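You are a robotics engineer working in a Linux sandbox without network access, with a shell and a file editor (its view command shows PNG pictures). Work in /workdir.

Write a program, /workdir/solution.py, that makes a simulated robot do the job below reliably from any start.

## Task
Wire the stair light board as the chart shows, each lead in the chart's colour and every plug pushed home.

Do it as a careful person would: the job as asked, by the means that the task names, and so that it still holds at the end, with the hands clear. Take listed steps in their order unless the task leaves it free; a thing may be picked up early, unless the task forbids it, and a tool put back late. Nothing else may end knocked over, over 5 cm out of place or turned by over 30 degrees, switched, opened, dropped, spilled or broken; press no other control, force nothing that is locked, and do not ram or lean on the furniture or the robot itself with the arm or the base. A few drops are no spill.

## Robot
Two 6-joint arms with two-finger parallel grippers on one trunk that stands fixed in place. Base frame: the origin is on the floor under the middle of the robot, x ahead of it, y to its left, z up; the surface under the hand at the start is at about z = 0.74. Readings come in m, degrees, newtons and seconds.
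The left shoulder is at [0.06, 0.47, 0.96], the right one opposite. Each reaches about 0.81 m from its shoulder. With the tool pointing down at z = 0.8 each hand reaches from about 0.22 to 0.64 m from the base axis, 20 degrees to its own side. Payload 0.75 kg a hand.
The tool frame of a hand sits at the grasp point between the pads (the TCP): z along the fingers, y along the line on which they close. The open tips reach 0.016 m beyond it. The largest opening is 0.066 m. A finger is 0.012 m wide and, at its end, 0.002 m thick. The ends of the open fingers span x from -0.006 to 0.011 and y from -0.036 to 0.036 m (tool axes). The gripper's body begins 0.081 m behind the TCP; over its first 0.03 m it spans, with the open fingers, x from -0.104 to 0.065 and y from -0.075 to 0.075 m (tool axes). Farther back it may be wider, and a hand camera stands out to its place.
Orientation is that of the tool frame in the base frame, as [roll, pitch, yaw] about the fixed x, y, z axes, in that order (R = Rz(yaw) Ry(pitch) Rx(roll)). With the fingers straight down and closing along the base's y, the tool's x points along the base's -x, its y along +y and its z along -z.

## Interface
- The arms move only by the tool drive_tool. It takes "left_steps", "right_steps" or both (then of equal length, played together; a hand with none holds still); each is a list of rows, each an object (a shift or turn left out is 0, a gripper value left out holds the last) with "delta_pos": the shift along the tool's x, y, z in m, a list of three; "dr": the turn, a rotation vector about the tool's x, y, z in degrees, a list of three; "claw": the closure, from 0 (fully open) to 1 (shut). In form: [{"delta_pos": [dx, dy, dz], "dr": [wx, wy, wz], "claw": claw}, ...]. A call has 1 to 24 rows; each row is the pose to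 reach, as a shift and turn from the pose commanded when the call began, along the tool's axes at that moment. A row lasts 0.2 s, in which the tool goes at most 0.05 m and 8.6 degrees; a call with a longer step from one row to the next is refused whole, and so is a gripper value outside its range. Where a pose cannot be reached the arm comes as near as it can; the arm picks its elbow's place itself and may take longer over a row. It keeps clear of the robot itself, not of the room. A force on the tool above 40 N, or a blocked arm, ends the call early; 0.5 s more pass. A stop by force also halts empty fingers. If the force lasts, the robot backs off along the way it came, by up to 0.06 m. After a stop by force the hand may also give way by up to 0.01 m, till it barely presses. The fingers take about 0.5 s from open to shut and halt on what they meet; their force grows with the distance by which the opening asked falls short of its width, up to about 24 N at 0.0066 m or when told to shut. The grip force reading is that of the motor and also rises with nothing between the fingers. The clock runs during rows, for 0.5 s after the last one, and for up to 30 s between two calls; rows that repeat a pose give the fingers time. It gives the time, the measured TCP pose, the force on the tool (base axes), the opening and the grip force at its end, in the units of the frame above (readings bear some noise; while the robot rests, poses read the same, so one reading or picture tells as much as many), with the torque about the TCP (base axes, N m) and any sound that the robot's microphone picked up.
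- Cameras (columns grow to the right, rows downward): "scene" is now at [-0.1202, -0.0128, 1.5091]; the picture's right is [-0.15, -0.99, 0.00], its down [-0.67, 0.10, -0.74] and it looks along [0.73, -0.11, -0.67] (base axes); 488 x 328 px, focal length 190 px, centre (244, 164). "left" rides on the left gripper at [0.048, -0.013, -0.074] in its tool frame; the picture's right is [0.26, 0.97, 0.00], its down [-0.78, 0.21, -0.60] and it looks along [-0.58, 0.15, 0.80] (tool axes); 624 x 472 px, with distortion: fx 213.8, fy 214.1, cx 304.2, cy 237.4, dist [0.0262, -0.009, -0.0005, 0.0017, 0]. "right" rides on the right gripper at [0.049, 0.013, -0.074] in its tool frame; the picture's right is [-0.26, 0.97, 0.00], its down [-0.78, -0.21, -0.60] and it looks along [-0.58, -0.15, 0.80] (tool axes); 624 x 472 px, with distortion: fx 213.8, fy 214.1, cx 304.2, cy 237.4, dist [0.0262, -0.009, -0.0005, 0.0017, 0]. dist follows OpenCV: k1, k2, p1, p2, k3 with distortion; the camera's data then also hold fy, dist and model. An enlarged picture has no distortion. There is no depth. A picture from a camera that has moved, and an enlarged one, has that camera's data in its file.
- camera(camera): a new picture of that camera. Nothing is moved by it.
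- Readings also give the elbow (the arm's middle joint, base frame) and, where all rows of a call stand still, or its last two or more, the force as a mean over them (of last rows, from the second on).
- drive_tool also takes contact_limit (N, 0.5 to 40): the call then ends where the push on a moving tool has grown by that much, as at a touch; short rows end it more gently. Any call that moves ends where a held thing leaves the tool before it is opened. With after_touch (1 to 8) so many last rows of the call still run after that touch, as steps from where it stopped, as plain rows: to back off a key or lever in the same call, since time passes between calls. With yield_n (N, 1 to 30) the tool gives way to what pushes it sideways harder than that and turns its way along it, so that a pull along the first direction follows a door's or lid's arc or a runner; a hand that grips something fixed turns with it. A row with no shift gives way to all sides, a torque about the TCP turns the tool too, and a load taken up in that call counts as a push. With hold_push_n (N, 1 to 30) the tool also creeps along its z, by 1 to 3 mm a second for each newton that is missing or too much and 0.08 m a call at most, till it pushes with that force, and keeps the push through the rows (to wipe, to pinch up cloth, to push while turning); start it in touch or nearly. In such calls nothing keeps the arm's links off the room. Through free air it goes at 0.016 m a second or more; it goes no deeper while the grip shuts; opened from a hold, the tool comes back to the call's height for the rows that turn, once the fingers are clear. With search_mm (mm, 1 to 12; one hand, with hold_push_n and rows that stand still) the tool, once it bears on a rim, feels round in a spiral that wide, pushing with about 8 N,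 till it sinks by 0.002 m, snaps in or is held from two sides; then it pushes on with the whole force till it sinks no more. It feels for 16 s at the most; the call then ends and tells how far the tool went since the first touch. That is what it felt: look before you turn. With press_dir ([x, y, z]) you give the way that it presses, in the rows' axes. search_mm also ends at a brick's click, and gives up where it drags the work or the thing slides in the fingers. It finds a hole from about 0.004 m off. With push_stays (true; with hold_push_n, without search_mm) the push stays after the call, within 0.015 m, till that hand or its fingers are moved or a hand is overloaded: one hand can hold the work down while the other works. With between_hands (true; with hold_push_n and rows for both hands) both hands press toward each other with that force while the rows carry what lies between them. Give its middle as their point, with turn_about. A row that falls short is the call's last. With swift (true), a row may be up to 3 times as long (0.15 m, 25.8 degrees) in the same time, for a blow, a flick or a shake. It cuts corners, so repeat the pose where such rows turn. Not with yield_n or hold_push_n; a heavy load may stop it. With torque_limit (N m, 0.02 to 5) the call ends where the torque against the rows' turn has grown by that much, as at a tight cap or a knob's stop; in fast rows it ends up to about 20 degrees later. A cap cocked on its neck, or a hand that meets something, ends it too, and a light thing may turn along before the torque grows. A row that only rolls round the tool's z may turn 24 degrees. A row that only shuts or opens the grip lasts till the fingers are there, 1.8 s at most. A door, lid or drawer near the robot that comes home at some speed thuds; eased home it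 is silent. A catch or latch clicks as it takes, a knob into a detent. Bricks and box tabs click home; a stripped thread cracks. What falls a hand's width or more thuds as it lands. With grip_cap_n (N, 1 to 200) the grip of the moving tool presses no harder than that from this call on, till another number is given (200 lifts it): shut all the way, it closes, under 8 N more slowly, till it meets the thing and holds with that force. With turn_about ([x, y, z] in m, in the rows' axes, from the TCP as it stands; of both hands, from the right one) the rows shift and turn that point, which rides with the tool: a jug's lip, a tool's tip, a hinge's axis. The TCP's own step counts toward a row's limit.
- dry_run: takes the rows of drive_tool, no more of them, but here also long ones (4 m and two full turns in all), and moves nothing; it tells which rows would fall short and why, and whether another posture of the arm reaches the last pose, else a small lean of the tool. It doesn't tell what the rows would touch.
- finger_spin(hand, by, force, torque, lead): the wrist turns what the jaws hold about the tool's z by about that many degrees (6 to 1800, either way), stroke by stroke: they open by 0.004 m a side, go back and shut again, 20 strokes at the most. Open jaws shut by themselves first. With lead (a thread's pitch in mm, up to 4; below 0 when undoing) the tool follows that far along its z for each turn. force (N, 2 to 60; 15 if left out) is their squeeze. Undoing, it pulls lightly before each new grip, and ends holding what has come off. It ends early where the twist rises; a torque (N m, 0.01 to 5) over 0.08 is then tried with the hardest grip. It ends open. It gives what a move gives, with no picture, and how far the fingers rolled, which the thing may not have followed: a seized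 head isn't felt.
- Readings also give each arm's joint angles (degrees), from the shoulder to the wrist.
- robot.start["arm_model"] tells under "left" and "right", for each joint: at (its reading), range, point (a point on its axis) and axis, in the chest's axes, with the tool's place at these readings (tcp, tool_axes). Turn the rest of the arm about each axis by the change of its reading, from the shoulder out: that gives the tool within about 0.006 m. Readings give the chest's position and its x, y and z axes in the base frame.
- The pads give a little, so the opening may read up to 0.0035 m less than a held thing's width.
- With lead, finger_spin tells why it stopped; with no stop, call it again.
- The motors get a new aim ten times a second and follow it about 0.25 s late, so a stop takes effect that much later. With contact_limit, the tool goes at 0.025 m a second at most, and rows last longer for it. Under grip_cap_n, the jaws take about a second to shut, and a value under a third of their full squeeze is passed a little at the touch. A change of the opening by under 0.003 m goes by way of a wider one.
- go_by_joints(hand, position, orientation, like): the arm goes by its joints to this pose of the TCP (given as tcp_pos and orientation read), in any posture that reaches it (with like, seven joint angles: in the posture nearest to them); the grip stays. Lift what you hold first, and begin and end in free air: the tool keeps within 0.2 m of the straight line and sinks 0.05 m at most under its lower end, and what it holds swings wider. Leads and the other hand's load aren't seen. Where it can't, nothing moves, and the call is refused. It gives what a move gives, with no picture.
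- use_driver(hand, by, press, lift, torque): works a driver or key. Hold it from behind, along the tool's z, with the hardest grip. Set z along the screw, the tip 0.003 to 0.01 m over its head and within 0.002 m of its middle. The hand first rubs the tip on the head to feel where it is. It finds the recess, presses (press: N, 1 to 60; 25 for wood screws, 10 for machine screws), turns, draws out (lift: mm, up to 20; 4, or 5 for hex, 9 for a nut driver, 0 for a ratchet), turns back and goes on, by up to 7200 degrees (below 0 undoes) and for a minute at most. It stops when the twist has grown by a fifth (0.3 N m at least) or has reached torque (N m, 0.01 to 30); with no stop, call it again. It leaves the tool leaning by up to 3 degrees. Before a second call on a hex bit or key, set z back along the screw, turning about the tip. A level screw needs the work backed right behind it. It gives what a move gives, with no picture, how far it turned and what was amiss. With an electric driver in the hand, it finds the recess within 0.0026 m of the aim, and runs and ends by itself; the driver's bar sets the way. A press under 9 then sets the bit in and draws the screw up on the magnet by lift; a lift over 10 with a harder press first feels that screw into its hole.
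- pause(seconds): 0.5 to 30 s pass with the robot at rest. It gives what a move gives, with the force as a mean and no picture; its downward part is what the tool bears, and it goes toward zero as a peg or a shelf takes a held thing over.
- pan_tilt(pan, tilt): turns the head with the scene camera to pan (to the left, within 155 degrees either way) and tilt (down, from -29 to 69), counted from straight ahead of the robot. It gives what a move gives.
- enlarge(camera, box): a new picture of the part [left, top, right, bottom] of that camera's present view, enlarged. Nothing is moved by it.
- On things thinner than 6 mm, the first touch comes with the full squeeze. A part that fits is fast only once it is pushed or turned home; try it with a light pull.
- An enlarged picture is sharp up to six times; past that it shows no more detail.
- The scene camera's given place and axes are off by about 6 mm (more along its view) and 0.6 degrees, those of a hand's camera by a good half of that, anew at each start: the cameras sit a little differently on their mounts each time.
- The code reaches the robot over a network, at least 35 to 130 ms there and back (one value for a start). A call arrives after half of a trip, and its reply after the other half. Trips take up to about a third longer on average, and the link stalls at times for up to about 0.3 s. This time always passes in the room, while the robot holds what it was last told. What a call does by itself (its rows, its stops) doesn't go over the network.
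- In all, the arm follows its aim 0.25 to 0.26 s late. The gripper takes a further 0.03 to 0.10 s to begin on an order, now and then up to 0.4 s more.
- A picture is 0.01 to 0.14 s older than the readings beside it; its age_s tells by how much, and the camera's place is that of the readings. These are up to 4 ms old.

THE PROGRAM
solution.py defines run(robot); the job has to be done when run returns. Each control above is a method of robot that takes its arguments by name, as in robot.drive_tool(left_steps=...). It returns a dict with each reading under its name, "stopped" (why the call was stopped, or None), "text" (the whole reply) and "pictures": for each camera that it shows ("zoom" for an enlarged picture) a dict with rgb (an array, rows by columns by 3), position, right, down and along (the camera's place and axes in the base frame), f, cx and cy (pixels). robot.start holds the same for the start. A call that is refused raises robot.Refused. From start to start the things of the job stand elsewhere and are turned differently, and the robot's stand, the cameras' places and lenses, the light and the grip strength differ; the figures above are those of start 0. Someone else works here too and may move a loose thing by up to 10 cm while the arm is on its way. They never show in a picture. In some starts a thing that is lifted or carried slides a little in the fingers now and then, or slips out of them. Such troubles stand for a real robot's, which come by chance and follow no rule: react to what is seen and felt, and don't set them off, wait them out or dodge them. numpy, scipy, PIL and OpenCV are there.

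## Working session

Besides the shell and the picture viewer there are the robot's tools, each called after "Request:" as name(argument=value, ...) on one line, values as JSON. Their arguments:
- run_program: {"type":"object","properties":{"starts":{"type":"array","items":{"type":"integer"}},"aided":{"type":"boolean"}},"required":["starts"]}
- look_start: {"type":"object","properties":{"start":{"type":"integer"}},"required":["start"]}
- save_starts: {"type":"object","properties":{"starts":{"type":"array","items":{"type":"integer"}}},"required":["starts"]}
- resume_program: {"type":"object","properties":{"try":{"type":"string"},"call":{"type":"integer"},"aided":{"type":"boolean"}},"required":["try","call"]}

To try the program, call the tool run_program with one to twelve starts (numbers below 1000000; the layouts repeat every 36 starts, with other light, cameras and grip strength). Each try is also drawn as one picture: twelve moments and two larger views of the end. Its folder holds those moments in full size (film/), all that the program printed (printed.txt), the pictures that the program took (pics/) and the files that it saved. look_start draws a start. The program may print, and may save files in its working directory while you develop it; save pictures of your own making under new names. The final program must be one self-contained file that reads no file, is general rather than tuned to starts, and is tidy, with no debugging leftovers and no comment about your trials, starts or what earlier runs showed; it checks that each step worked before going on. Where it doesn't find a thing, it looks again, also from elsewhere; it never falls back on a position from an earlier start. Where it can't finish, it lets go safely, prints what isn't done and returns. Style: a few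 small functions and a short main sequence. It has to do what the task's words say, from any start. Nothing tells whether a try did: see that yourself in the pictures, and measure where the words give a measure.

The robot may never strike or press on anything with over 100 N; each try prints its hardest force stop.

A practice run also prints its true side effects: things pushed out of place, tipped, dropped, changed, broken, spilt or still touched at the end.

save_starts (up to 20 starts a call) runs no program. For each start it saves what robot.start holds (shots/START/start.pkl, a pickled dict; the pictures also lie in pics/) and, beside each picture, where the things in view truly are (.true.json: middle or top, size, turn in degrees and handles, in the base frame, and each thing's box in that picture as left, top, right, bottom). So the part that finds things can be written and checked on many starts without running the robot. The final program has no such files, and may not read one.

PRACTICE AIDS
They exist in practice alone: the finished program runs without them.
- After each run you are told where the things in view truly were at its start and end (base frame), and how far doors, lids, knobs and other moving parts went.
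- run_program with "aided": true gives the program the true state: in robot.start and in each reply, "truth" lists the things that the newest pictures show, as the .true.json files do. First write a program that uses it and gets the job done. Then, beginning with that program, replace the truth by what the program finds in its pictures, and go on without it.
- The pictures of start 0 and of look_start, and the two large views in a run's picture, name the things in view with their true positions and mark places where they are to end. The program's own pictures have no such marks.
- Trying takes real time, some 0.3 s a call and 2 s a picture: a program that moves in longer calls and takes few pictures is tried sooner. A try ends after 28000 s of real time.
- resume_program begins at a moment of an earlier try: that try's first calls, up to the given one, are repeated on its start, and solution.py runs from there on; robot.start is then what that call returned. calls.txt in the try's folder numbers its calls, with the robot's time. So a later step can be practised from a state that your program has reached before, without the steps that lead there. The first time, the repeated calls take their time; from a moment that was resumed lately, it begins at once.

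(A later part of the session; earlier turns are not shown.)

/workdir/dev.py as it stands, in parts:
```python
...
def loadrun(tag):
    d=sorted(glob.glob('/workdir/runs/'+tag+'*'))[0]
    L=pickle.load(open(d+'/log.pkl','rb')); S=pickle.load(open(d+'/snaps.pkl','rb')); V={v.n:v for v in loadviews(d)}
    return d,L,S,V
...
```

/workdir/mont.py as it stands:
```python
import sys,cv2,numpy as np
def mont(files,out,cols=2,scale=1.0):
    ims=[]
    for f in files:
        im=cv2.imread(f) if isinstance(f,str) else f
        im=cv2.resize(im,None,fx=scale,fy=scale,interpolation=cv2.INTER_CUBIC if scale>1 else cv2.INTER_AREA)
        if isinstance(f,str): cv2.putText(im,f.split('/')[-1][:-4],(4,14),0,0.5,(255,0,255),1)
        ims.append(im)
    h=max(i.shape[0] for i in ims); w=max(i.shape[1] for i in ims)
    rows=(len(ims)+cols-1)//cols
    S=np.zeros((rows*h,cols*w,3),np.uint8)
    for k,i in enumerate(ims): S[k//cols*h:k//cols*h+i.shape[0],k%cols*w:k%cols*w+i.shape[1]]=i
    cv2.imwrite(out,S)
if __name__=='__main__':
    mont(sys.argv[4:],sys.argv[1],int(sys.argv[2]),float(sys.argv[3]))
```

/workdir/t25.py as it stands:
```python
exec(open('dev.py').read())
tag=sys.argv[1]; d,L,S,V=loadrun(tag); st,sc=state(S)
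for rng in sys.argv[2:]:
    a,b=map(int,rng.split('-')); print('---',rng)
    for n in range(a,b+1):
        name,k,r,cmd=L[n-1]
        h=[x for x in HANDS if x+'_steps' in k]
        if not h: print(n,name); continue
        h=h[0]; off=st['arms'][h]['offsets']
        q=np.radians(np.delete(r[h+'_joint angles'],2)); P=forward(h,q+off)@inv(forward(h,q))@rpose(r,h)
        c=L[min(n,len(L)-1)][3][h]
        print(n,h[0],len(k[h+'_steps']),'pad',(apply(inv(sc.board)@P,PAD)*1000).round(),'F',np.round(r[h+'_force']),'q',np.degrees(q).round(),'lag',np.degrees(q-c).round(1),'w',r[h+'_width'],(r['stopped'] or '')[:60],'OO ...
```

View /workdir/v/a.png

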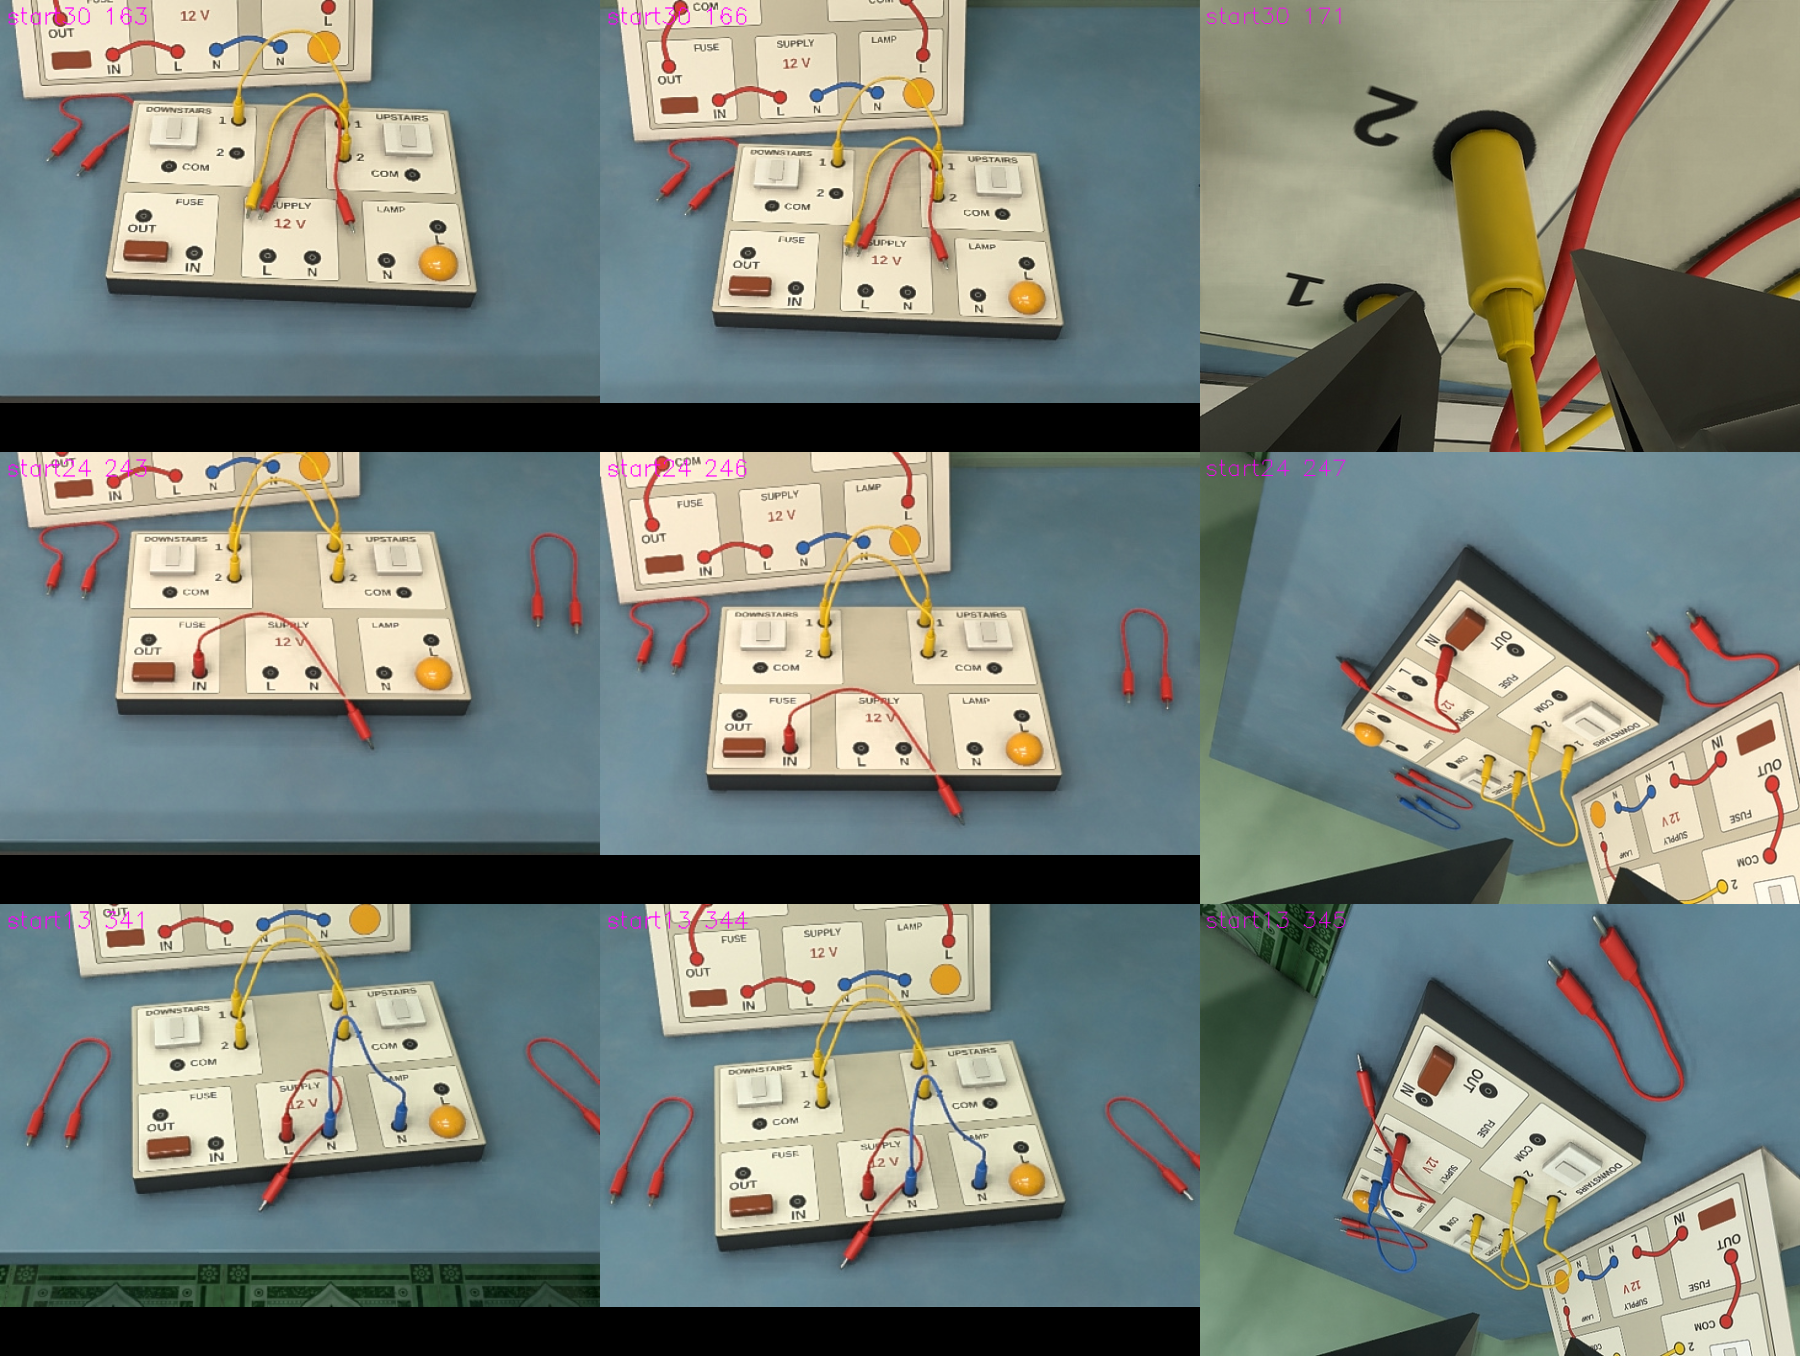

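```bash
cd /workdir && python3 - <<'E'
exec(open('/workdir/dev.py').read())
d,L,S,V=loadrun('030_start30')
for n in (190,191,192,193):
    t=L[n-1][2]['text']; print(n,L[n-1][2]['time_s'],[l[:330] for l in t.split('\n') if not l.startswith(('left','right_','chest','head','time'))], L[n-1][2]['right_force'], L[n-1][1]['right_steps'][0])
E
python3 t25.py 030_start30 179-192 | cut -c1-120
```

```text
190 347.7 ["right joints allow a turn about the tool's z of: [170.0, -180.0]"] [10.5, 8.9, -29.7] {'delta_pos': [-0.004448942642975684, -0.0003936709754187584, -0.0033058968491592733], 'dr': [0.011727403693429303, -0.6367074173200533, 0.004109679641665432]}
191 348.5 ["right joints allow a turn about the tool's z of: [170.0, -180.0]", 'heard: pop'] [14.4, 13.3, -30.3] {'delta_pos': [-0.004476379270532904, 0.000809057034466043, -0.0033255869202422628], 'dr': [-0.001064765568474146, -0.5271550396295377, 0.11705161033101223]}
192 349.4 ["right joints allow a turn about the tool's z of: [170.0, -180.0]"] [27.0, 22.7, -32.2] {'delta_pos': [-0.006658713790607118, -0.0007316021115454929, -0.006208735249605524], 'dr': [0.038147061248714934, -0.6808780813961721, -0.020288402475750505]}
193 354.0 ["right joints allow a turn about the tool's z of: [180.0, -170.0]"] [9.3, 13.9, 4.8] {'delta_pos': [-0.014309048336351826, 7.570970805614863e-05, -0.019084643053393524], 'dr': [0.17777374545654537, 1.541342631573568, -0.023035125738124367]}
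--- 179-192
179 r 1 pad [59. 43. 19.] F [ 1.  1. -5.] q [40. 34. 97. -4. 20.  4.] lag [-0.   2.4  0.4 -0.4  0.2  0.5] w 0.0108  
180 r 1 pad [59. 43. 19.] F [ 8.  8. -7.] q [40. 34. 97. -4. 20.  4.] lag [ 0.2  2.7  0.  -0.4  0.6  0.3] w 0.0108  
181 r 1 pad [59. 43. 19.] F [10.  8. -8.] q [40. 34. 97. -3. 20.  4.] lag [ 0.1  3.1  0.2  0.6  0.5 -0.6] w 0.0108  
182 r 1 pad [59. 43. 19.] F [  6.   6. -11.] q [40. 34. 97. -3. 20.  3.] lag [-0.1  3.3  0.5  0.5  0.5 -0.6] w 0.0108  
183 r 1 pad [59. 43. 20.] F [  6.   4. -10.] q [40. 34. 97. -3. 20.  4.] lag [ 0.1  3.6  0.7  0.2  0.8 -0.3] w 0.0108  
184 r 1 pad [59. 43. 21.] F [  5.   3. -20.] q [40. 33. 97. -4. 20.  4.] lag [ 0.2  3.9  1.  -0.2  0.6  0.5] w 0.0108  
185 r 1 pad [59. 43. 22.] F [  3.   3. -20.] q [40. 33. 97. -3. 21.  4.] lag [ 0.1  4.4  1.1  0.3  0.8 -0. ] w 0.0108  
186 r 1 pad [59. 43. 22.] F [  4.   3. -23.] q [40. 33. 97. -3. 21.  4.] lag [0.1 4.6 1.1 0.1 1.2 0.1] w 0.0108  
187 r 1 pad [59. 43. 23.] F [  7.   5. -22.] q [40. 33. 97. -4. 21.  5.] lag [ 0.1  5.2  1.2 -0.5  1.2  0.5] w 0.011  
188 r 1 pad [57. 45. 25.] F [  8.   6. -23.] q [40. 33. 97. -3. 21.  4.] lag [ 0.   5.4  1.1  0.5  1.2 -0.3] w 0.011  
189 r 1 pad [57. 46. 26.] F [ 12.  11. -27.] q [40. 33. 97. -3. 21.  4.] lag [ 0.1  6.1  1.4 -0.1  0.8  0.2] w 0.011  
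190 r 1 pad [56. 46. 27.] F [ 10.   9. -30.] q [40. 33. 96. -4. 21.  4.] lag [ 0.3  6.6  1.5 -0.3  0.9  0.5] w 0.011  
191 r 1 pad [54. 48. 30.] F [ 14.  13. -30.] q [40. 33. 96. -3. 21.  4.] lag [ 0.1  6.9  1.2  0.2  1.  -0.3] w 0.011  
192 r 1 pad [49. 53. 38.] F [ 27.  23. -32.] q [40. 33. 95. -3. 21.  4.] lag [0.1 7.6 0.4 0.1 0.5 0.1] w 0.0105  
```

```bash
cd /workdir; ls; wc -l src/*.py; cat build.py; cat src/x_lim.py; cat src/z_dev.py
```

```text
brief.sh
build.py
cal_res.pkl
dev.py
e1.py
e2.py
ed1.py
ed2.py
ed3.py
ed4.py
ed5.py
ed6.py
ed7.py
heldset.py
mont.py
odd.sh
old
pics
prep.sh
runs
seg.py
shots
show.py
side.pkl
solution.py
src
start0
sub.py
t1.py
t10.py
t11.py
t12.py
t13.py
t14.py
t15.py
t16.py
t17.py
t18.py
t19.py
t2.py
t20.py
t21.py
t22.py
t22b.py
t23.py
t24.py
t25.py
t26.py
t27.py
t28.py
t3.py
t30.py
t31.py
t32.py
t33.py
t34.py
t35.py
t36.py
t37.py
t38.py
t39.py
t4.py
t40.py
t41.py
t42.py
t43.py
t44.py
t45.py
t46.py
t47.py
t48.py
t49.py
t5.py
t50.py
t51.py
t52.py
t53.py
t54.py
t55.py
t56.py
t57.py
t58.py
t59.py
t6.py
t7.py
t8.py
t9.py
tools_sheet.py
v
wall.py
  166 src/a_head.py
  295 src/b_vision.py
  251 src/c_arm.py
  258 src/d_scene.py
  246 src/e_plan.py
  393 src/f_work.py
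  154 src/g_main.py
   17 src/x_drag.py
   40 src/x_flop.py
    1 src/x_lim.py
    7 src/x_side.py
   16 src/x_spin.py
    6 src/x_step.py
    7 src/x_swing.py
   72 src/z_dev.py
 1929 total
import sys,glob,base64,zlib,re
parts=[open(f).read() for f in sorted(glob.glob('src/[a-h]_*.py'))]
args=sys.argv[1:]
if args and args[0]=='final':
    src='\n'.join(parts); src=re.sub(r'(?m)^ *(note|snap)\(.*\n','',src); src=re.sub(r'\n{4,}','\n\n\n',src)
else:
    src='\n'.join(parts)+open('src/z_dev.py').read()
    for a in args:
        if a.endswith('.pkl'): src+='\nSNAP=%r\n'%base64.b64encode(zlib.compress(open(a,'rb').read())).decode()
        else: src+=open(a).read()
compile(src,'solution.py','exec'); open('solution.py','w').write(src)
MAXTROUBLE, MAXCALLS = 7, 1000

# ---------------------------------------------------------------- DEV ONLY
import pickle, time, base64, zlib, traceback
np.set_printoptions(precision=4, suppress=True, linewidth=220)
LOG, NOTES, VIEWS, SNAPS, WALL = [], [], [], {}, []
def note(*a): NOTES.append(f'[{len(LOG)}] ' + ' '.join(map(str, a)))
def mm(v): return np.round(1000 * np.asarray(v), 1)
def told(h): return '%s th %.0f piv %s' % (mm(h.middle), np.degrees(np.arctan2(h.way[0], h.way[2])), mm([(h.middle - PAD) @ h.way, np.cross(h.way, h.middle - PAD)[1]]))
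def told_plan(sc, p):
    if not p.pick: return 'NONE'
    s = '%.1f %s %s th%.0f g%.0f (%.1f)' % (p.cost, p.pick.hand, p.plug.middle.round(3), np.degrees(p.pick.angle), np.degrees(np.arccos(min(1, -p.pick.across[2]))), p.pick.cost)
    if p.seat: s += ' -> %s b%.0f sw%.0f (%.1f)' % (p.socket, np.degrees(p.seat.angle), np.degrees(wrapped(azimuth_of(p.seat.across) - bearing(p.seat.hand, sc.socket(p.socket)))), p.seat.cost)
    return s + ('' if p.trail is None else ' L%s' % (apply(inv(sc.board), sc.socket(p.socket) + 0.115 * p.trail)[:2] * 1000).round())
def truth_gap(rig, plug):
    T = [t for t in rig.readings.get('truth') or [] if 'plug' in t['name']]
    if not T: return ''
    c = plug.middle + 0.0025 * plug.way
    t = min(T, key=lambda t: norm(t['centre'] - c))
    return 'TRUE d%s z%.3f tilt %s/%.0f' % (mm(c - t['centre']).round(), t['centre'][2], t['tilt'], np.degrees(angle_between(plug.way, -UP)))
def hang(arm, scene, plan):
    out = []
    for k in range(1):
        pad = apply(arm.pose(), PAD); B = np.array([plan.seat.across, np.cross(UP, plan.seat.across), UP])
        out.append([mm(B @ (t['centre'] - pad)).round() for t in arm.rig.readings.get('truth') or [] if 'plug' in t['name'] and t['centre'][2] > 0.83 and norm(t['centre'] - pad) > 0.04])
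    mate = sorted(scene.lying([c for c, p in scene.loose if norm(p.middle - plan.plug.middle) < 0.03][0]), key=lambda p: norm(p.middle - plan.plug.middle))[:2][-1] if not stands(plan.plug) else plan.plug
    return out, 'mate side', mm(np.cross(plan.plug.way, mate.middle - plan.plug.middle)[2]), 'trail', np.degrees(wrapped(azimuth_of(plan.trail) - azimuth_of(plan.seat.across))).round()
_call = Rig.call
def _logged(self, name, **k):
    t = time.time(); r = _call(self, name, **k); WALL.append((t, time.time()))
    LOG.append((name, k, {a: b for a, b in r.items() if a not in ('pictures',)}, {h: a.command.copy() for h, a in getattr(self, 'arms', {}).items()}))
    if r.get('stopped'): note('STOPPED', r['stopped'][:200])
    if r.get('heard'): note('HEARD', r['heard'])
    return r
Rig.call = _logged
_vinit = View.__init__
def _vlog(self, picture, pose):
    _vinit(self, picture, pose); self.n = len(LOG); VIEWS.append(self)
View.__init__ = _vlog
def plain(x):
    if isinstance(x, tuple): return (type(x).__name__, [plain(y) for y in x])
    if isinstance(x, list): return [plain(y) for y in x]
    if isinstance(x, dict): return {(tuple(k) if isinstance(k, tuple) else k): plain(v) for k, v in x.items()}
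    return x
def rich(x):
    if isinstance(x, tuple): return tuple(map(rich, x[1])) if x[0] == 'tuple' else globals()[x[0]](*map(rich, x[1]))
    if isinstance(x, list): return [rich(y) for y in x]
    if isinstance(x, dict): return {k: rich(v) for k, v in x.items()}
    return x
def snap(rig, scene):
    if SNAPS: dump()
    if sum('TROUBLE' in n for n in NOTES) >= MAXTROUBLE or len(LOG) > MAXCALLS: raise SystemError('dev limit')
    state = dict(mount=rig.scene_mount, lenses={c: {k: (v if k != 'rgb' else v.shape) for k, v in p.items()} for c, p in rig.lenses.items()},
                 arms={h: {k: v for k, v in a.__dict__.items() if k != 'rig'} for h, a in rig.arms.items()}, scene=scene.__dict__)
    SNAPS[len(LOG)] = pickle.dumps(plain(state)); note('snap', len(scene.loose), 'loose', len(scene.standing), 'standing', len(scene.home), 'home', 't', rig.readings['time_s'])
def unsnap(robot, data):
    state = rich(pickle.loads(data))
    rig = Rig.__new__(Rig); rig.robot = robot; rig.readings = dict(robot.start); rig.scene_mount = state['mount']; rig.snapped = False
    rig.lenses = {c: dict(p, rgb=np.zeros(p['rgb'], np.uint8)) for c, p in state['lenses'].items()}
    rig.arms = {}
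    for h, d in state['arms'].items():
        a = rig.arms[h] = Arm.__new__(Arm); a.__dict__.update(d); a.rig = rig
    scene = Scene.__new__(Scene); scene.__dict__.update(state['scene'])
    return rig, scene
def dump():
    pickle.dump(WALL, open('wall.pkl', 'wb')); pickle.dump(LOG, open('log.pkl', 'wb')); pickle.dump(SNAPS, open('snaps.pkl', 'wb')); open('notes.txt', 'w').write('\n'.join(NOTES) + '\n')
    pickle.dump([(v.n, cv2.imencode('.jpg', v.rgb, [cv2.IMWRITE_JPEG_QUALITY, 96, cv2.IMWRITE_JPEG_SAMPLING_FACTOR, cv2.IMWRITE_JPEG_SAMPLING_FACTOR_444])[1], v.pose, v.f, v.centre) for v in VIEWS], open('views.pkl', 'wb'))
_run = run
def run(robot):
    t = time.time()
    try: _run(robot)
    except Exception: note('CRASH', traceback.format_exc()); print(traceback.format_exc()[-400:])
    finally: dump(); print(sum('TROUBLE' in n for n in NOTES), 'troubles', len(LOG), 'calls', round(time.time() - t), 's')
```

```bash
cd /workdir; cat src/a_head.py src/c_arm.py
```

```text
"""Wire the stair light board as its chart shows.

The hands and cameras are first calibrated on the board's sockets. Then each plug is picked up,
tipped in the fingers until it can stand upright under a slanting hand, lined up with its socket
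by the hand's camera and pushed home.
"""
import copy
import itertools
from contextlib import suppress
from typing import Callable, NamedTuple

import cv2
import numpy as np
from scipy import ndimage
from scipy.optimize import least_squares
from scipy.spatial.transform import Rotation

UP = np.array([0.0, 0.0, 1.0])
HANDS, COLOURS = ('left', 'right'), ('red', 'yellow', 'blue')
TABLE_Z, BOARD_Z = 0.74, 0.776

# The board in its own frame: x to its right, y to its back, z up from the middle of its face.
BOARD_HALF = np.array([0.18, 0.12])
DISC_RADIUS = 0.0086
SOCKETS = {name: np.array([u, v, 0]) / 1000 for name, (u, v) in {
    'downstairs 1': (-58, 92), 'upstairs 1': (58, 92),
    'downstairs 2': (-58, 44), 'upstairs 2': (58, 44),
    'downstairs COM': (-130, 22), 'upstairs COM': (130, 22),
    'fuse OUT': (-150, -45), 'lamp L': (150, -45),
    'fuse IN': (-95, -88), 'lamp N': (95, -88),
    'supply L': (-22, -88), 'supply N': (22, -88)}.items()}
SOCKET_POINTS = np.array(list(SOCKETS.values()))

# A plug: a round body with the pin at its front and the cable at its back.
RADIUS, BODY, PIN = 0.006, 0.030, 0.014
BODY_PROFILE = ((0.015, 0.0049), (0.014, 0.006), (-0.0141, 0.006), (-0.015, 0.0051))


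class Trouble(Exception):
    """A step did not work."""


# ---------------------------------------------------------------- geometry

def unit(v):
    return v / np.linalg.norm(v, axis=-1, keepdims=True)


def turn(vector):
    return Rotation.from_rotvec(vector).as_matrix()


def turn_of(matrix):
    return Rotation.from_matrix(matrix).as_rotvec()


def about(axis, angle):
    c, s = np.cos(angle), np.sin(angle)
    i, j = (axis + 1) % 3, (axis + 2) % 3
    matrix = np.eye(3)
    matrix[i, i], matrix[i, j], matrix[j, i], matrix[j, j] = c, -s, s, c
    return matrix


def frame(position, axes):
    pose = np.eye(4)
    pose[:3, :3], pose[:3, 3] = axes, position
    return pose


def nudge(six):
    return frame(six[:3], turn(six[3:]))


def apply(pose, points):
    return points @ pose[:3, :3].T + pose[:3, 3]


def shifted(pose, shift):
    return frame(pose[:3, 3] + shift, pose[:3, :3])


def level(azimuth):
    return np.array([np.cos(azimuth), np.sin(azimuth), 0.0])


def azimuth_of(vector):
    return np.arctan2(vector[1], vector[0])


def wrapped(angle):
    return (angle + np.pi) % (2 * np.pi) - np.pi


def angle_between(a, b):
    return np.arccos(np.clip(unit(a) @ unit(b), -1, 1))


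def square_to(direction):
    """Two unit vectors at right angles to the direction and to each other."""
    first = unit(np.cross(direction, np.eye(3)[np.argmin(np.abs(direction))]))
    return np.array([first, np.cross(direction, first)])


inv = np.linalg.inv
norm = np.linalg.norm


# ---------------------------------------------------------------- kinematics

SHOULDER = np.array([0.06, -0.47, 0.96])
UPPER_ARM, UPPER_BEND, FOREARM, HAND_LENGTH = 0.30594, np.radians(11.31), 0.3, 0.1998
JOINT_LOW = np.radians([-170, -100, 20, -170, -100, -174])
JOINT_HIGH = np.radians([170, 68, 170, 170, 122, 174])
TOOL_AXES = about(1, np.pi / 2)
MIRROR = {'right': np.diag([1.0, 1, 1, 1]), 'left': np.diag([1.0, -1, 1, 1])}


def forward(hand, q):
    """The tool's pose at these joint angles."""
    fore = about(2, q[0]) @ about(1, q[1] + q[2] - np.pi / 2)
    elbow = SHOULDER + UPPER_ARM * about(2, q[0]) @ about(1, q[1] + UPPER_BEND)[:, 2]
    axes = fore @ about(0, q[3]) @ about(1, q[4]) @ about(0, q[5]) @ TOOL_AXES
    pose = frame(elbow + FOREARM * fore[:, 0] + HAND_LENGTH * axes[:, 2], axes)
    return MIRROR[hand] @ pose @ MIRROR[hand]


def inverse(hand, pose):
    """The joint angles for this pose, the elbow up; beyond reach, those of the straight arm."""
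    pose = MIRROR[hand] @ pose @ MIRROR[hand]
    wrist = pose[:3, 3] - HAND_LENGTH * pose[:3, 2] - SHOULDER
    span = np.clip(norm(wrist), 0.05, UPPER_ARM + FOREARM - 1e-6)
    pan, dip = np.arctan2(wrist[1], wrist[0]), np.arctan2(norm(wrist[:2]), wrist[2])
    upper = dip - np.arccos((span ** 2 + UPPER_ARM ** 2 - FOREARM ** 2) / (2 * span * UPPER_ARM))
    fore = dip + np.arccos((span ** 2 + FOREARM ** 2 - UPPER_ARM ** 2) / (2 * span * FOREARM))
    w = (about(2, pan) @ about(1, fore - np.pi / 2)).T @ pose[:3, :3] @ TOOL_AXES.T
    roll = np.arctan2(np.copysign(1, -w[2, 0]) * w[1, 0], abs(w[2, 0]))
    w = about(0, -roll) @ w
    return np.array([pan, upper - UPPER_BEND, fore - upper + UPPER_BEND,
                     roll, np.arctan2(-w[2, 0], w[0, 0]), np.arctan2(-w[1, 2], w[1, 1])])


def leeway(q):
    """How far, in degrees, the joints are from their limits and from the straight elbow."""
    return np.degrees(min((q - JOINT_LOW).min(), (JOINT_HIGH - q).min()))


def gap_to(pose, axes, point, place, weight):
    """What is missing, in place and in turn, for a point of the tool to be at a place and the tool to have these axes."""
    return np.r_[place - apply(pose, point), weight * turn_of(axes @ pose[:3, :3].T)]


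def joint_step(hand, q, now, axes, point, place):
    """The small change of the joints that brings a point of the tool to a place and the tool to these axes."""
    here = forward(hand, q)
    nearby = [forward(hand, q + 1e-5 * change) for change in np.eye(6)]
    slopes = np.array([gap_to(here, pose[:3, :3], point, apply(pose, point), 0.08) for pose in nearby]) / 1e-5
    return np.linalg.solve(slopes @ slopes.T + 4e-5 * np.eye(6), slopes @ gap_to(now, axes, point, place, 0.08))


def joints_near(hand, seed, axes, point, place):
    """Joint angles near to the seed that put a point of the tool at a place, with about these axes."""
    def misfit(q):
        return np.r_[gap_to(forward(hand, q), axes, point, place, 0.03), 0.015 * (q[3] - seed[3])]

    return least_squares(misfit, np.clip(seed, JOINT_LOW + 0.01, JOINT_HIGH - 0.01), bounds=(JOINT_LOW, JOINT_HIGH)).x

# ---------------------------------------------------------------- the arms

class Rig:
    """The robot with its latest readings."""

    def __init__(self, robot):
        self.robot, self.readings = robot, dict(robot.start)
        self.lenses = dict(robot.start['pictures'])
        self.arms = {hand: Arm(self, hand) for hand in HANDS}
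        self.scene_mount = np.eye(4)
        self.snapped = False

    def call(self, name, **arguments):
        try:
            reply = getattr(self.robot, name)(**arguments)
        except self.robot.Refused as refusal:
            raise Trouble(f'{name} was refused: {refusal}') from None
        self.readings.update(reply)
        self.snapped |= 'snap' in str(reply.get('heard'))
        return reply

    def enlarge(self, camera, pose, points, margin):
        """An enlarged picture round some points, for a camera that is about at this pose."""
        lens = self.lenses[camera]
        size = np.array(lens['rgb'].shape[1::-1])
        local = apply(inv(pose), np.atleast_2d(points))
        depth = np.maximum(local[:, 2:], 0.03)
        pixels = lens['f'] * local[:, :2] / depth + [lens['cx'], lens['cy']]
        low, high = (pixels - lens['f'] * margin / depth).min(0), (pixels + lens['f'] * margin / depth).max(0)
        low, high = np.clip(low, 0, size), np.clip(high, 0, size)
        half = size / 2 * np.clip(((high - low) / size).max(), 1 / 6, 1)
        middle = np.clip((low + high) / 2, half, size - half)
        box = np.round(np.r_[middle - half, middle + half]).astype(int).tolist()
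        return self.call('enlarge', camera=camera, box=box)['pictures']['zoom']

    def overview(self, points, margin):
        picture = self.enlarge('scene', camera_pose(self.lenses['scene']) @ self.scene_mount, points, margin)
        return View(picture, camera_pose(picture) @ self.scene_mount)


class Arm:
    """One arm. Poses are true ones: the readings put right by the joint offsets and the camera's seat."""

    # How far a joint gives for each newton metre.
    GIVE = np.radians(0.21)

    def __init__(self, rig, hand):
        self.rig, self.hand = rig, hand
        self.offsets, self.mount = np.zeros(6), np.eye(4)
        self.camera = inv(self.read_pose()) @ camera_pose(rig.lenses[hand])
        self.command = self.read_joints()
        self.held, self.freshly_held = None, False

    @property
    def other(self):
        return next(arm for arm in self.rig.arms.values() if arm is not self)

    def reading(self, name):
        return self.rig.readings[f'{self.hand}_{name}']

    def read_pose(self):
        return frame(self.reading('tcp_pos'),
                     Rotation.from_euler('xyz', self.reading('orientation'), degrees=True).as_matrix())

    def read_joints(self):
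        return np.radians(np.delete(self.reading('joint angles'), 2))

    def joints(self):
        return self.read_joints() + self.offsets

    def lag(self, q, rising):
        """How far the joints stay above their command, from weight and friction, as their angles rise or fall."""
        reach = norm((forward(self.hand, q)[:3, 3] - shoulder(self.hand))[:2])
        return np.radians(np.where(rising, [-0.12, 0.45, -0.08, 0, 0, 0], [0.12, 0.1 + 3.1 * reach, 0.48, 0, 0, 0]))

    def correction(self, q, offsets):
        return forward(self.hand, q + offsets) @ inv(forward(self.hand, q))

    def pose(self):
        return self.correction(self.read_joints(), self.offsets) @ self.read_pose()

    def look(self, points, margin):
        picture = self.rig.enlarge(self.hand, self.pose() @ self.camera @ self.mount, points, margin)
        return View(picture, self.correction(self.read_joints(), self.offsets) @ camera_pose(picture) @ self.mount)

    def pose_in(self, view):
        return view.pose @ inv(self.camera @ self.mount)

    def move(self, name, command, **arguments):
        """Make a call that moves the arm to this command."""
        reply = self.rig.call(name, **arguments)
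        self.command = command
        if reply['stopped'] or 'out of reach' in reply['text']:
            self.command = self.read_joints()
            raise Trouble(reply['stopped'] or f'the {self.hand} hand fell short of its aim')

    def swing(self, q):
        """Go through free air by the joints, the way being left to the robot."""
        aim = forward(self.hand, q - self.offsets)
        self.move('go_by_joints', q - self.offsets, hand=self.hand, position=aim[:3, 3].tolist(),
                  orientation=Rotation.from_matrix(aim[:3, :3]).as_euler('xyz', degrees=True).tolist(),
                  like=np.insert(np.degrees(q - self.offsets), 2, 0).tolist())

    def drive(self, commands, pace):
        """Pass through these joint commands, by at most `pace` metres a row."""
        rows = [self.command]
        for command in commands:
            change = command - rows[-1]
            poses = [forward(self.hand, rows[-1] + part * change) for part in np.linspace(0, 1, 9)]
            steps = [inv(a) @ b for a, b in zip(poses, poses[1:])]
            count = 8 * max(max(norm(s[:3, 3]) / pace, norm(turn_of(s[:3, :3])) / 0.13) for s in steps)
            rows += list(np.linspace(rows[-1], command, int(count) + 2)[1:])
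        for first in range(1, len(rows), 24):
            start = inv(forward(self.hand, self.command))
            steps = [start @ forward(self.hand, row) for row in rows[first:first + 24]]
            self.move('drive_tool', rows[first + len(steps) - 1], **{f'{self.hand}_steps': [
                {'delta_pos': s[:3, 3].tolist(), 'dr': np.degrees(turn_of(s[:3, :3])).tolist()} for s in steps]})

    def travel(self, path, pace=0.035):
        """Pass through these joint angles, the joints' lag allowed for."""
        changes = np.diff([self.joints(), *path], axis=0)
        self.drive([q - self.offsets - self.lag(q, change > 0) for q, change in zip(path, changes)], pace)

    def steer(self, axes, point, place, touching=False):
        """One correcting step for a point of the tool; in touch, the arm is left to rise by itself."""
        change = joint_step(self.hand, self.joints(), self.pose(), axes, point, place)
        slack = self.read_joints() - self.command - self.lag(self.joints(), change > 0)
        taken_up = np.array([1, change[1] > 0 or not touching, 1, 0, 0, 0]) * (np.abs(change) > 0.0008)
        self.drive([self.command + change + slack * taken_up * (slack * change > 0)], 0.012)

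    def bear(self, axes, point, place, force):
        """Step toward a place and bear straight down with this force there, or pull straight up."""
        q = self.joints()
        change = joint_step(self.hand, q, self.pose(), axes, point, place)
        heights = np.array([apply(forward(self.hand, q + 1e-5 * step), point)[2] for step in np.eye(6)])
        levers = (heights - apply(forward(self.hand, q), point)[2]) / 1e-5
        self.drive([self.read_joints() + change - self.lag(q, change > 0) - force * levers * self.GIVE], 0.025)

    def settle(self, axes, point, place, across, upward):
        """Steer till the point is within these distances of its place."""
        for _ in range(4):
            if norm((apply(self.pose(), point) - place) / [across, across, upward]) > 1:
                self.steer(axes, point, place)

    def relax(self):
        """Take back a push."""
        q = self.read_joints()
        self.drive([q - (self.lag(q, True) + self.lag(q, False)) / 2], 0.02)

    def grip(self, width, force=200):
        self.rig.call('drive_tool', **{f'{self.hand}_steps': [{'claw': 1 - width / 0.066}]}, grip_cap_n=force)


def hand_pose(position, azimuth, lean):
    """The hand leaning so that its fingers point toward the azimuth, the camera on the underside.

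    With a lean below zero they point the other way and the camera is on top.
    """
    return frame(position, about(2, azimuth) @ about(1, np.pi - lean))


def shoulder(hand):
    return apply(MIRROR[hand], SHOULDER)


def bearing(hand, point):
    return azimuth_of(point - shoulder(hand))


# Out of the way and out of the overview, with the hand's camera on the board.
PARKED = inverse('right', hand_pose([0.3, -0.43, 1.1], 1.1, 0.85))


# ---------------------------------------------------------------- calibration

def flat_on_table(plane, view, z):
    """The level pose at this height that looks, in the picture, like the given one."""
    origin, along = view.on_level(view.project(apply(plane, np.array([[0, 0, 0], [0.1, 0, 0]]))), z)
    return frame(origin, about(2, azimuth_of(along - origin)))


def find_board(rig):
    for tilt in (50, 42, 58):
        rig.call('pan_tilt', pan=0, tilt=tilt)
        rig.lenses['scene'] = rig.call('camera', camera='scene')['pictures']['scene']
        middle = frame([0.45, 0, BOARD_Z], about(2, -np.pi / 2))
        view = rig.overview(middle[:3, 3], 0.24)
        sight = sight_sockets(view, middle, dark_discs, 0.3, range(-40, 41, 3))
        if sight and len(sight[1]) >= 9:
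            return flat_on_table(sight[0], view, BOARD_Z)
    raise Trouble('the board was not found')


def survey_poses(arm, board):
    """Poses of many kinds from which the hand's camera sees the board's sockets."""
    middle = board[:3, 3]
    side = 1 if arm.hand == 'left' else -1
    for swing, lean, roll in ((0, 15, 0), (35, 35, 0), (-35, 30, -60), (0, 30, -150), (0, 10, -90),
                              (0, 10, 80), (10, 35, 140), (0, -10, 0)):
        pose = hand_pose([0, 0, 0], bearing(arm.hand, middle) + side * np.radians(swing), np.radians(lean))
        pose = pose @ nudge([0, 0, 0, 0, 0, side * np.radians(roll)])
        sight = pose[:3, :3] @ unit(np.array([-0.2, 0, 1]))
        eye = middle + sight * 0.19 / sight[2]
        for back in np.arange(0, 0.2, 0.02):
            pose[:3, 3] = eye - pose[:3, :3] @ arm.camera[:3, 3] - back * level(bearing(arm.hand, middle))
            q = inverse(arm.hand, pose)
            if leeway(q) > 3 and abs(q[4]) > 0.3 and pose[0, 3] < middle[0] + 0.06:
                yield q
                break


def calibrate(rig, board):
    """Fit the joint offsets, the cameras' seats and the board's place to pictures of the sockets."""
    shots = []
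    for arm in rig.arms.values():
        for q in (*survey_poses(arm, board), PARKED):
            with suppress(Trouble):
                arm.swing(q)
            shots.append((arm, arm.read_joints(), arm.look(apply(board, SOCKET_POINTS), 0.035)))
    shots.append((None, None, rig.overview(apply(board, SOCKET_POINTS), 0.03)))
    per_arm = [0.035] * 6 + [0.004] * 3 + [0.006] * 3
    spread = np.array([0.03, 0.03, 0.001, 0.05] + [0.007] * 3 + [0.012] * 3 + per_arm * 2)

    def unpack(x):
        x = x * spread
        return (board @ nudge([*x[:3], 0, 0, x[3]]), nudge(x[4:10]),
                {hand: (part[:6], nudge(part[6:])) for hand, part in zip(HANDS, (x[10:22], x[22:]))})

    def views(x):
        _, scene_mount, parts = unpack(x)
        return [view.at(arm.correction(q, parts[arm.hand][0]) @ view.pose @ parts[arm.hand][1] if arm
                        else view.pose @ scene_mount) for arm, q, view in shots]

    def misfit(x):
        place = unpack(x)[0]
        return np.concatenate([0.5 * x] + [(view.project(apply(place, sight[1])) - sight[2]).ravel() * (1 if arm else 3)
                                           for (arm, *_), view, sight in zip(shots, views(x), sights) if sight])

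    x = np.zeros(len(spread))
    for farthest in (0.06, 0.03):
        sights = [sight_sockets(view, unpack(x)[0], dark_discs, farthest) for view in views(x)]
        x = least_squares(misfit, x, loss='soft_l1').x
    seen_by = [arm for (arm, *_), sight in zip(shots, sights) if sight]
    if None not in seen_by or any(seen_by.count(arm) < 4 for arm in rig.arms.values()):
        raise Trouble('too few pictures showed the sockets')
    place, rig.scene_mount, parts = unpack(x)
    for hand, arm in rig.arms.items():
        arm.offsets, arm.mount = parts[hand]
    note('calibrated', len(seen_by), len(shots), np.std(misfit(x)[len(spread):]), place[:3, 3], np.degrees(np.arctan2(place[1, 0], place[0, 0])), {h: (np.degrees(a.offsets).round(2), (1000 * a.mount[:3, 3]).round(1)) for h, a in rig.arms.items()})
    return place
```

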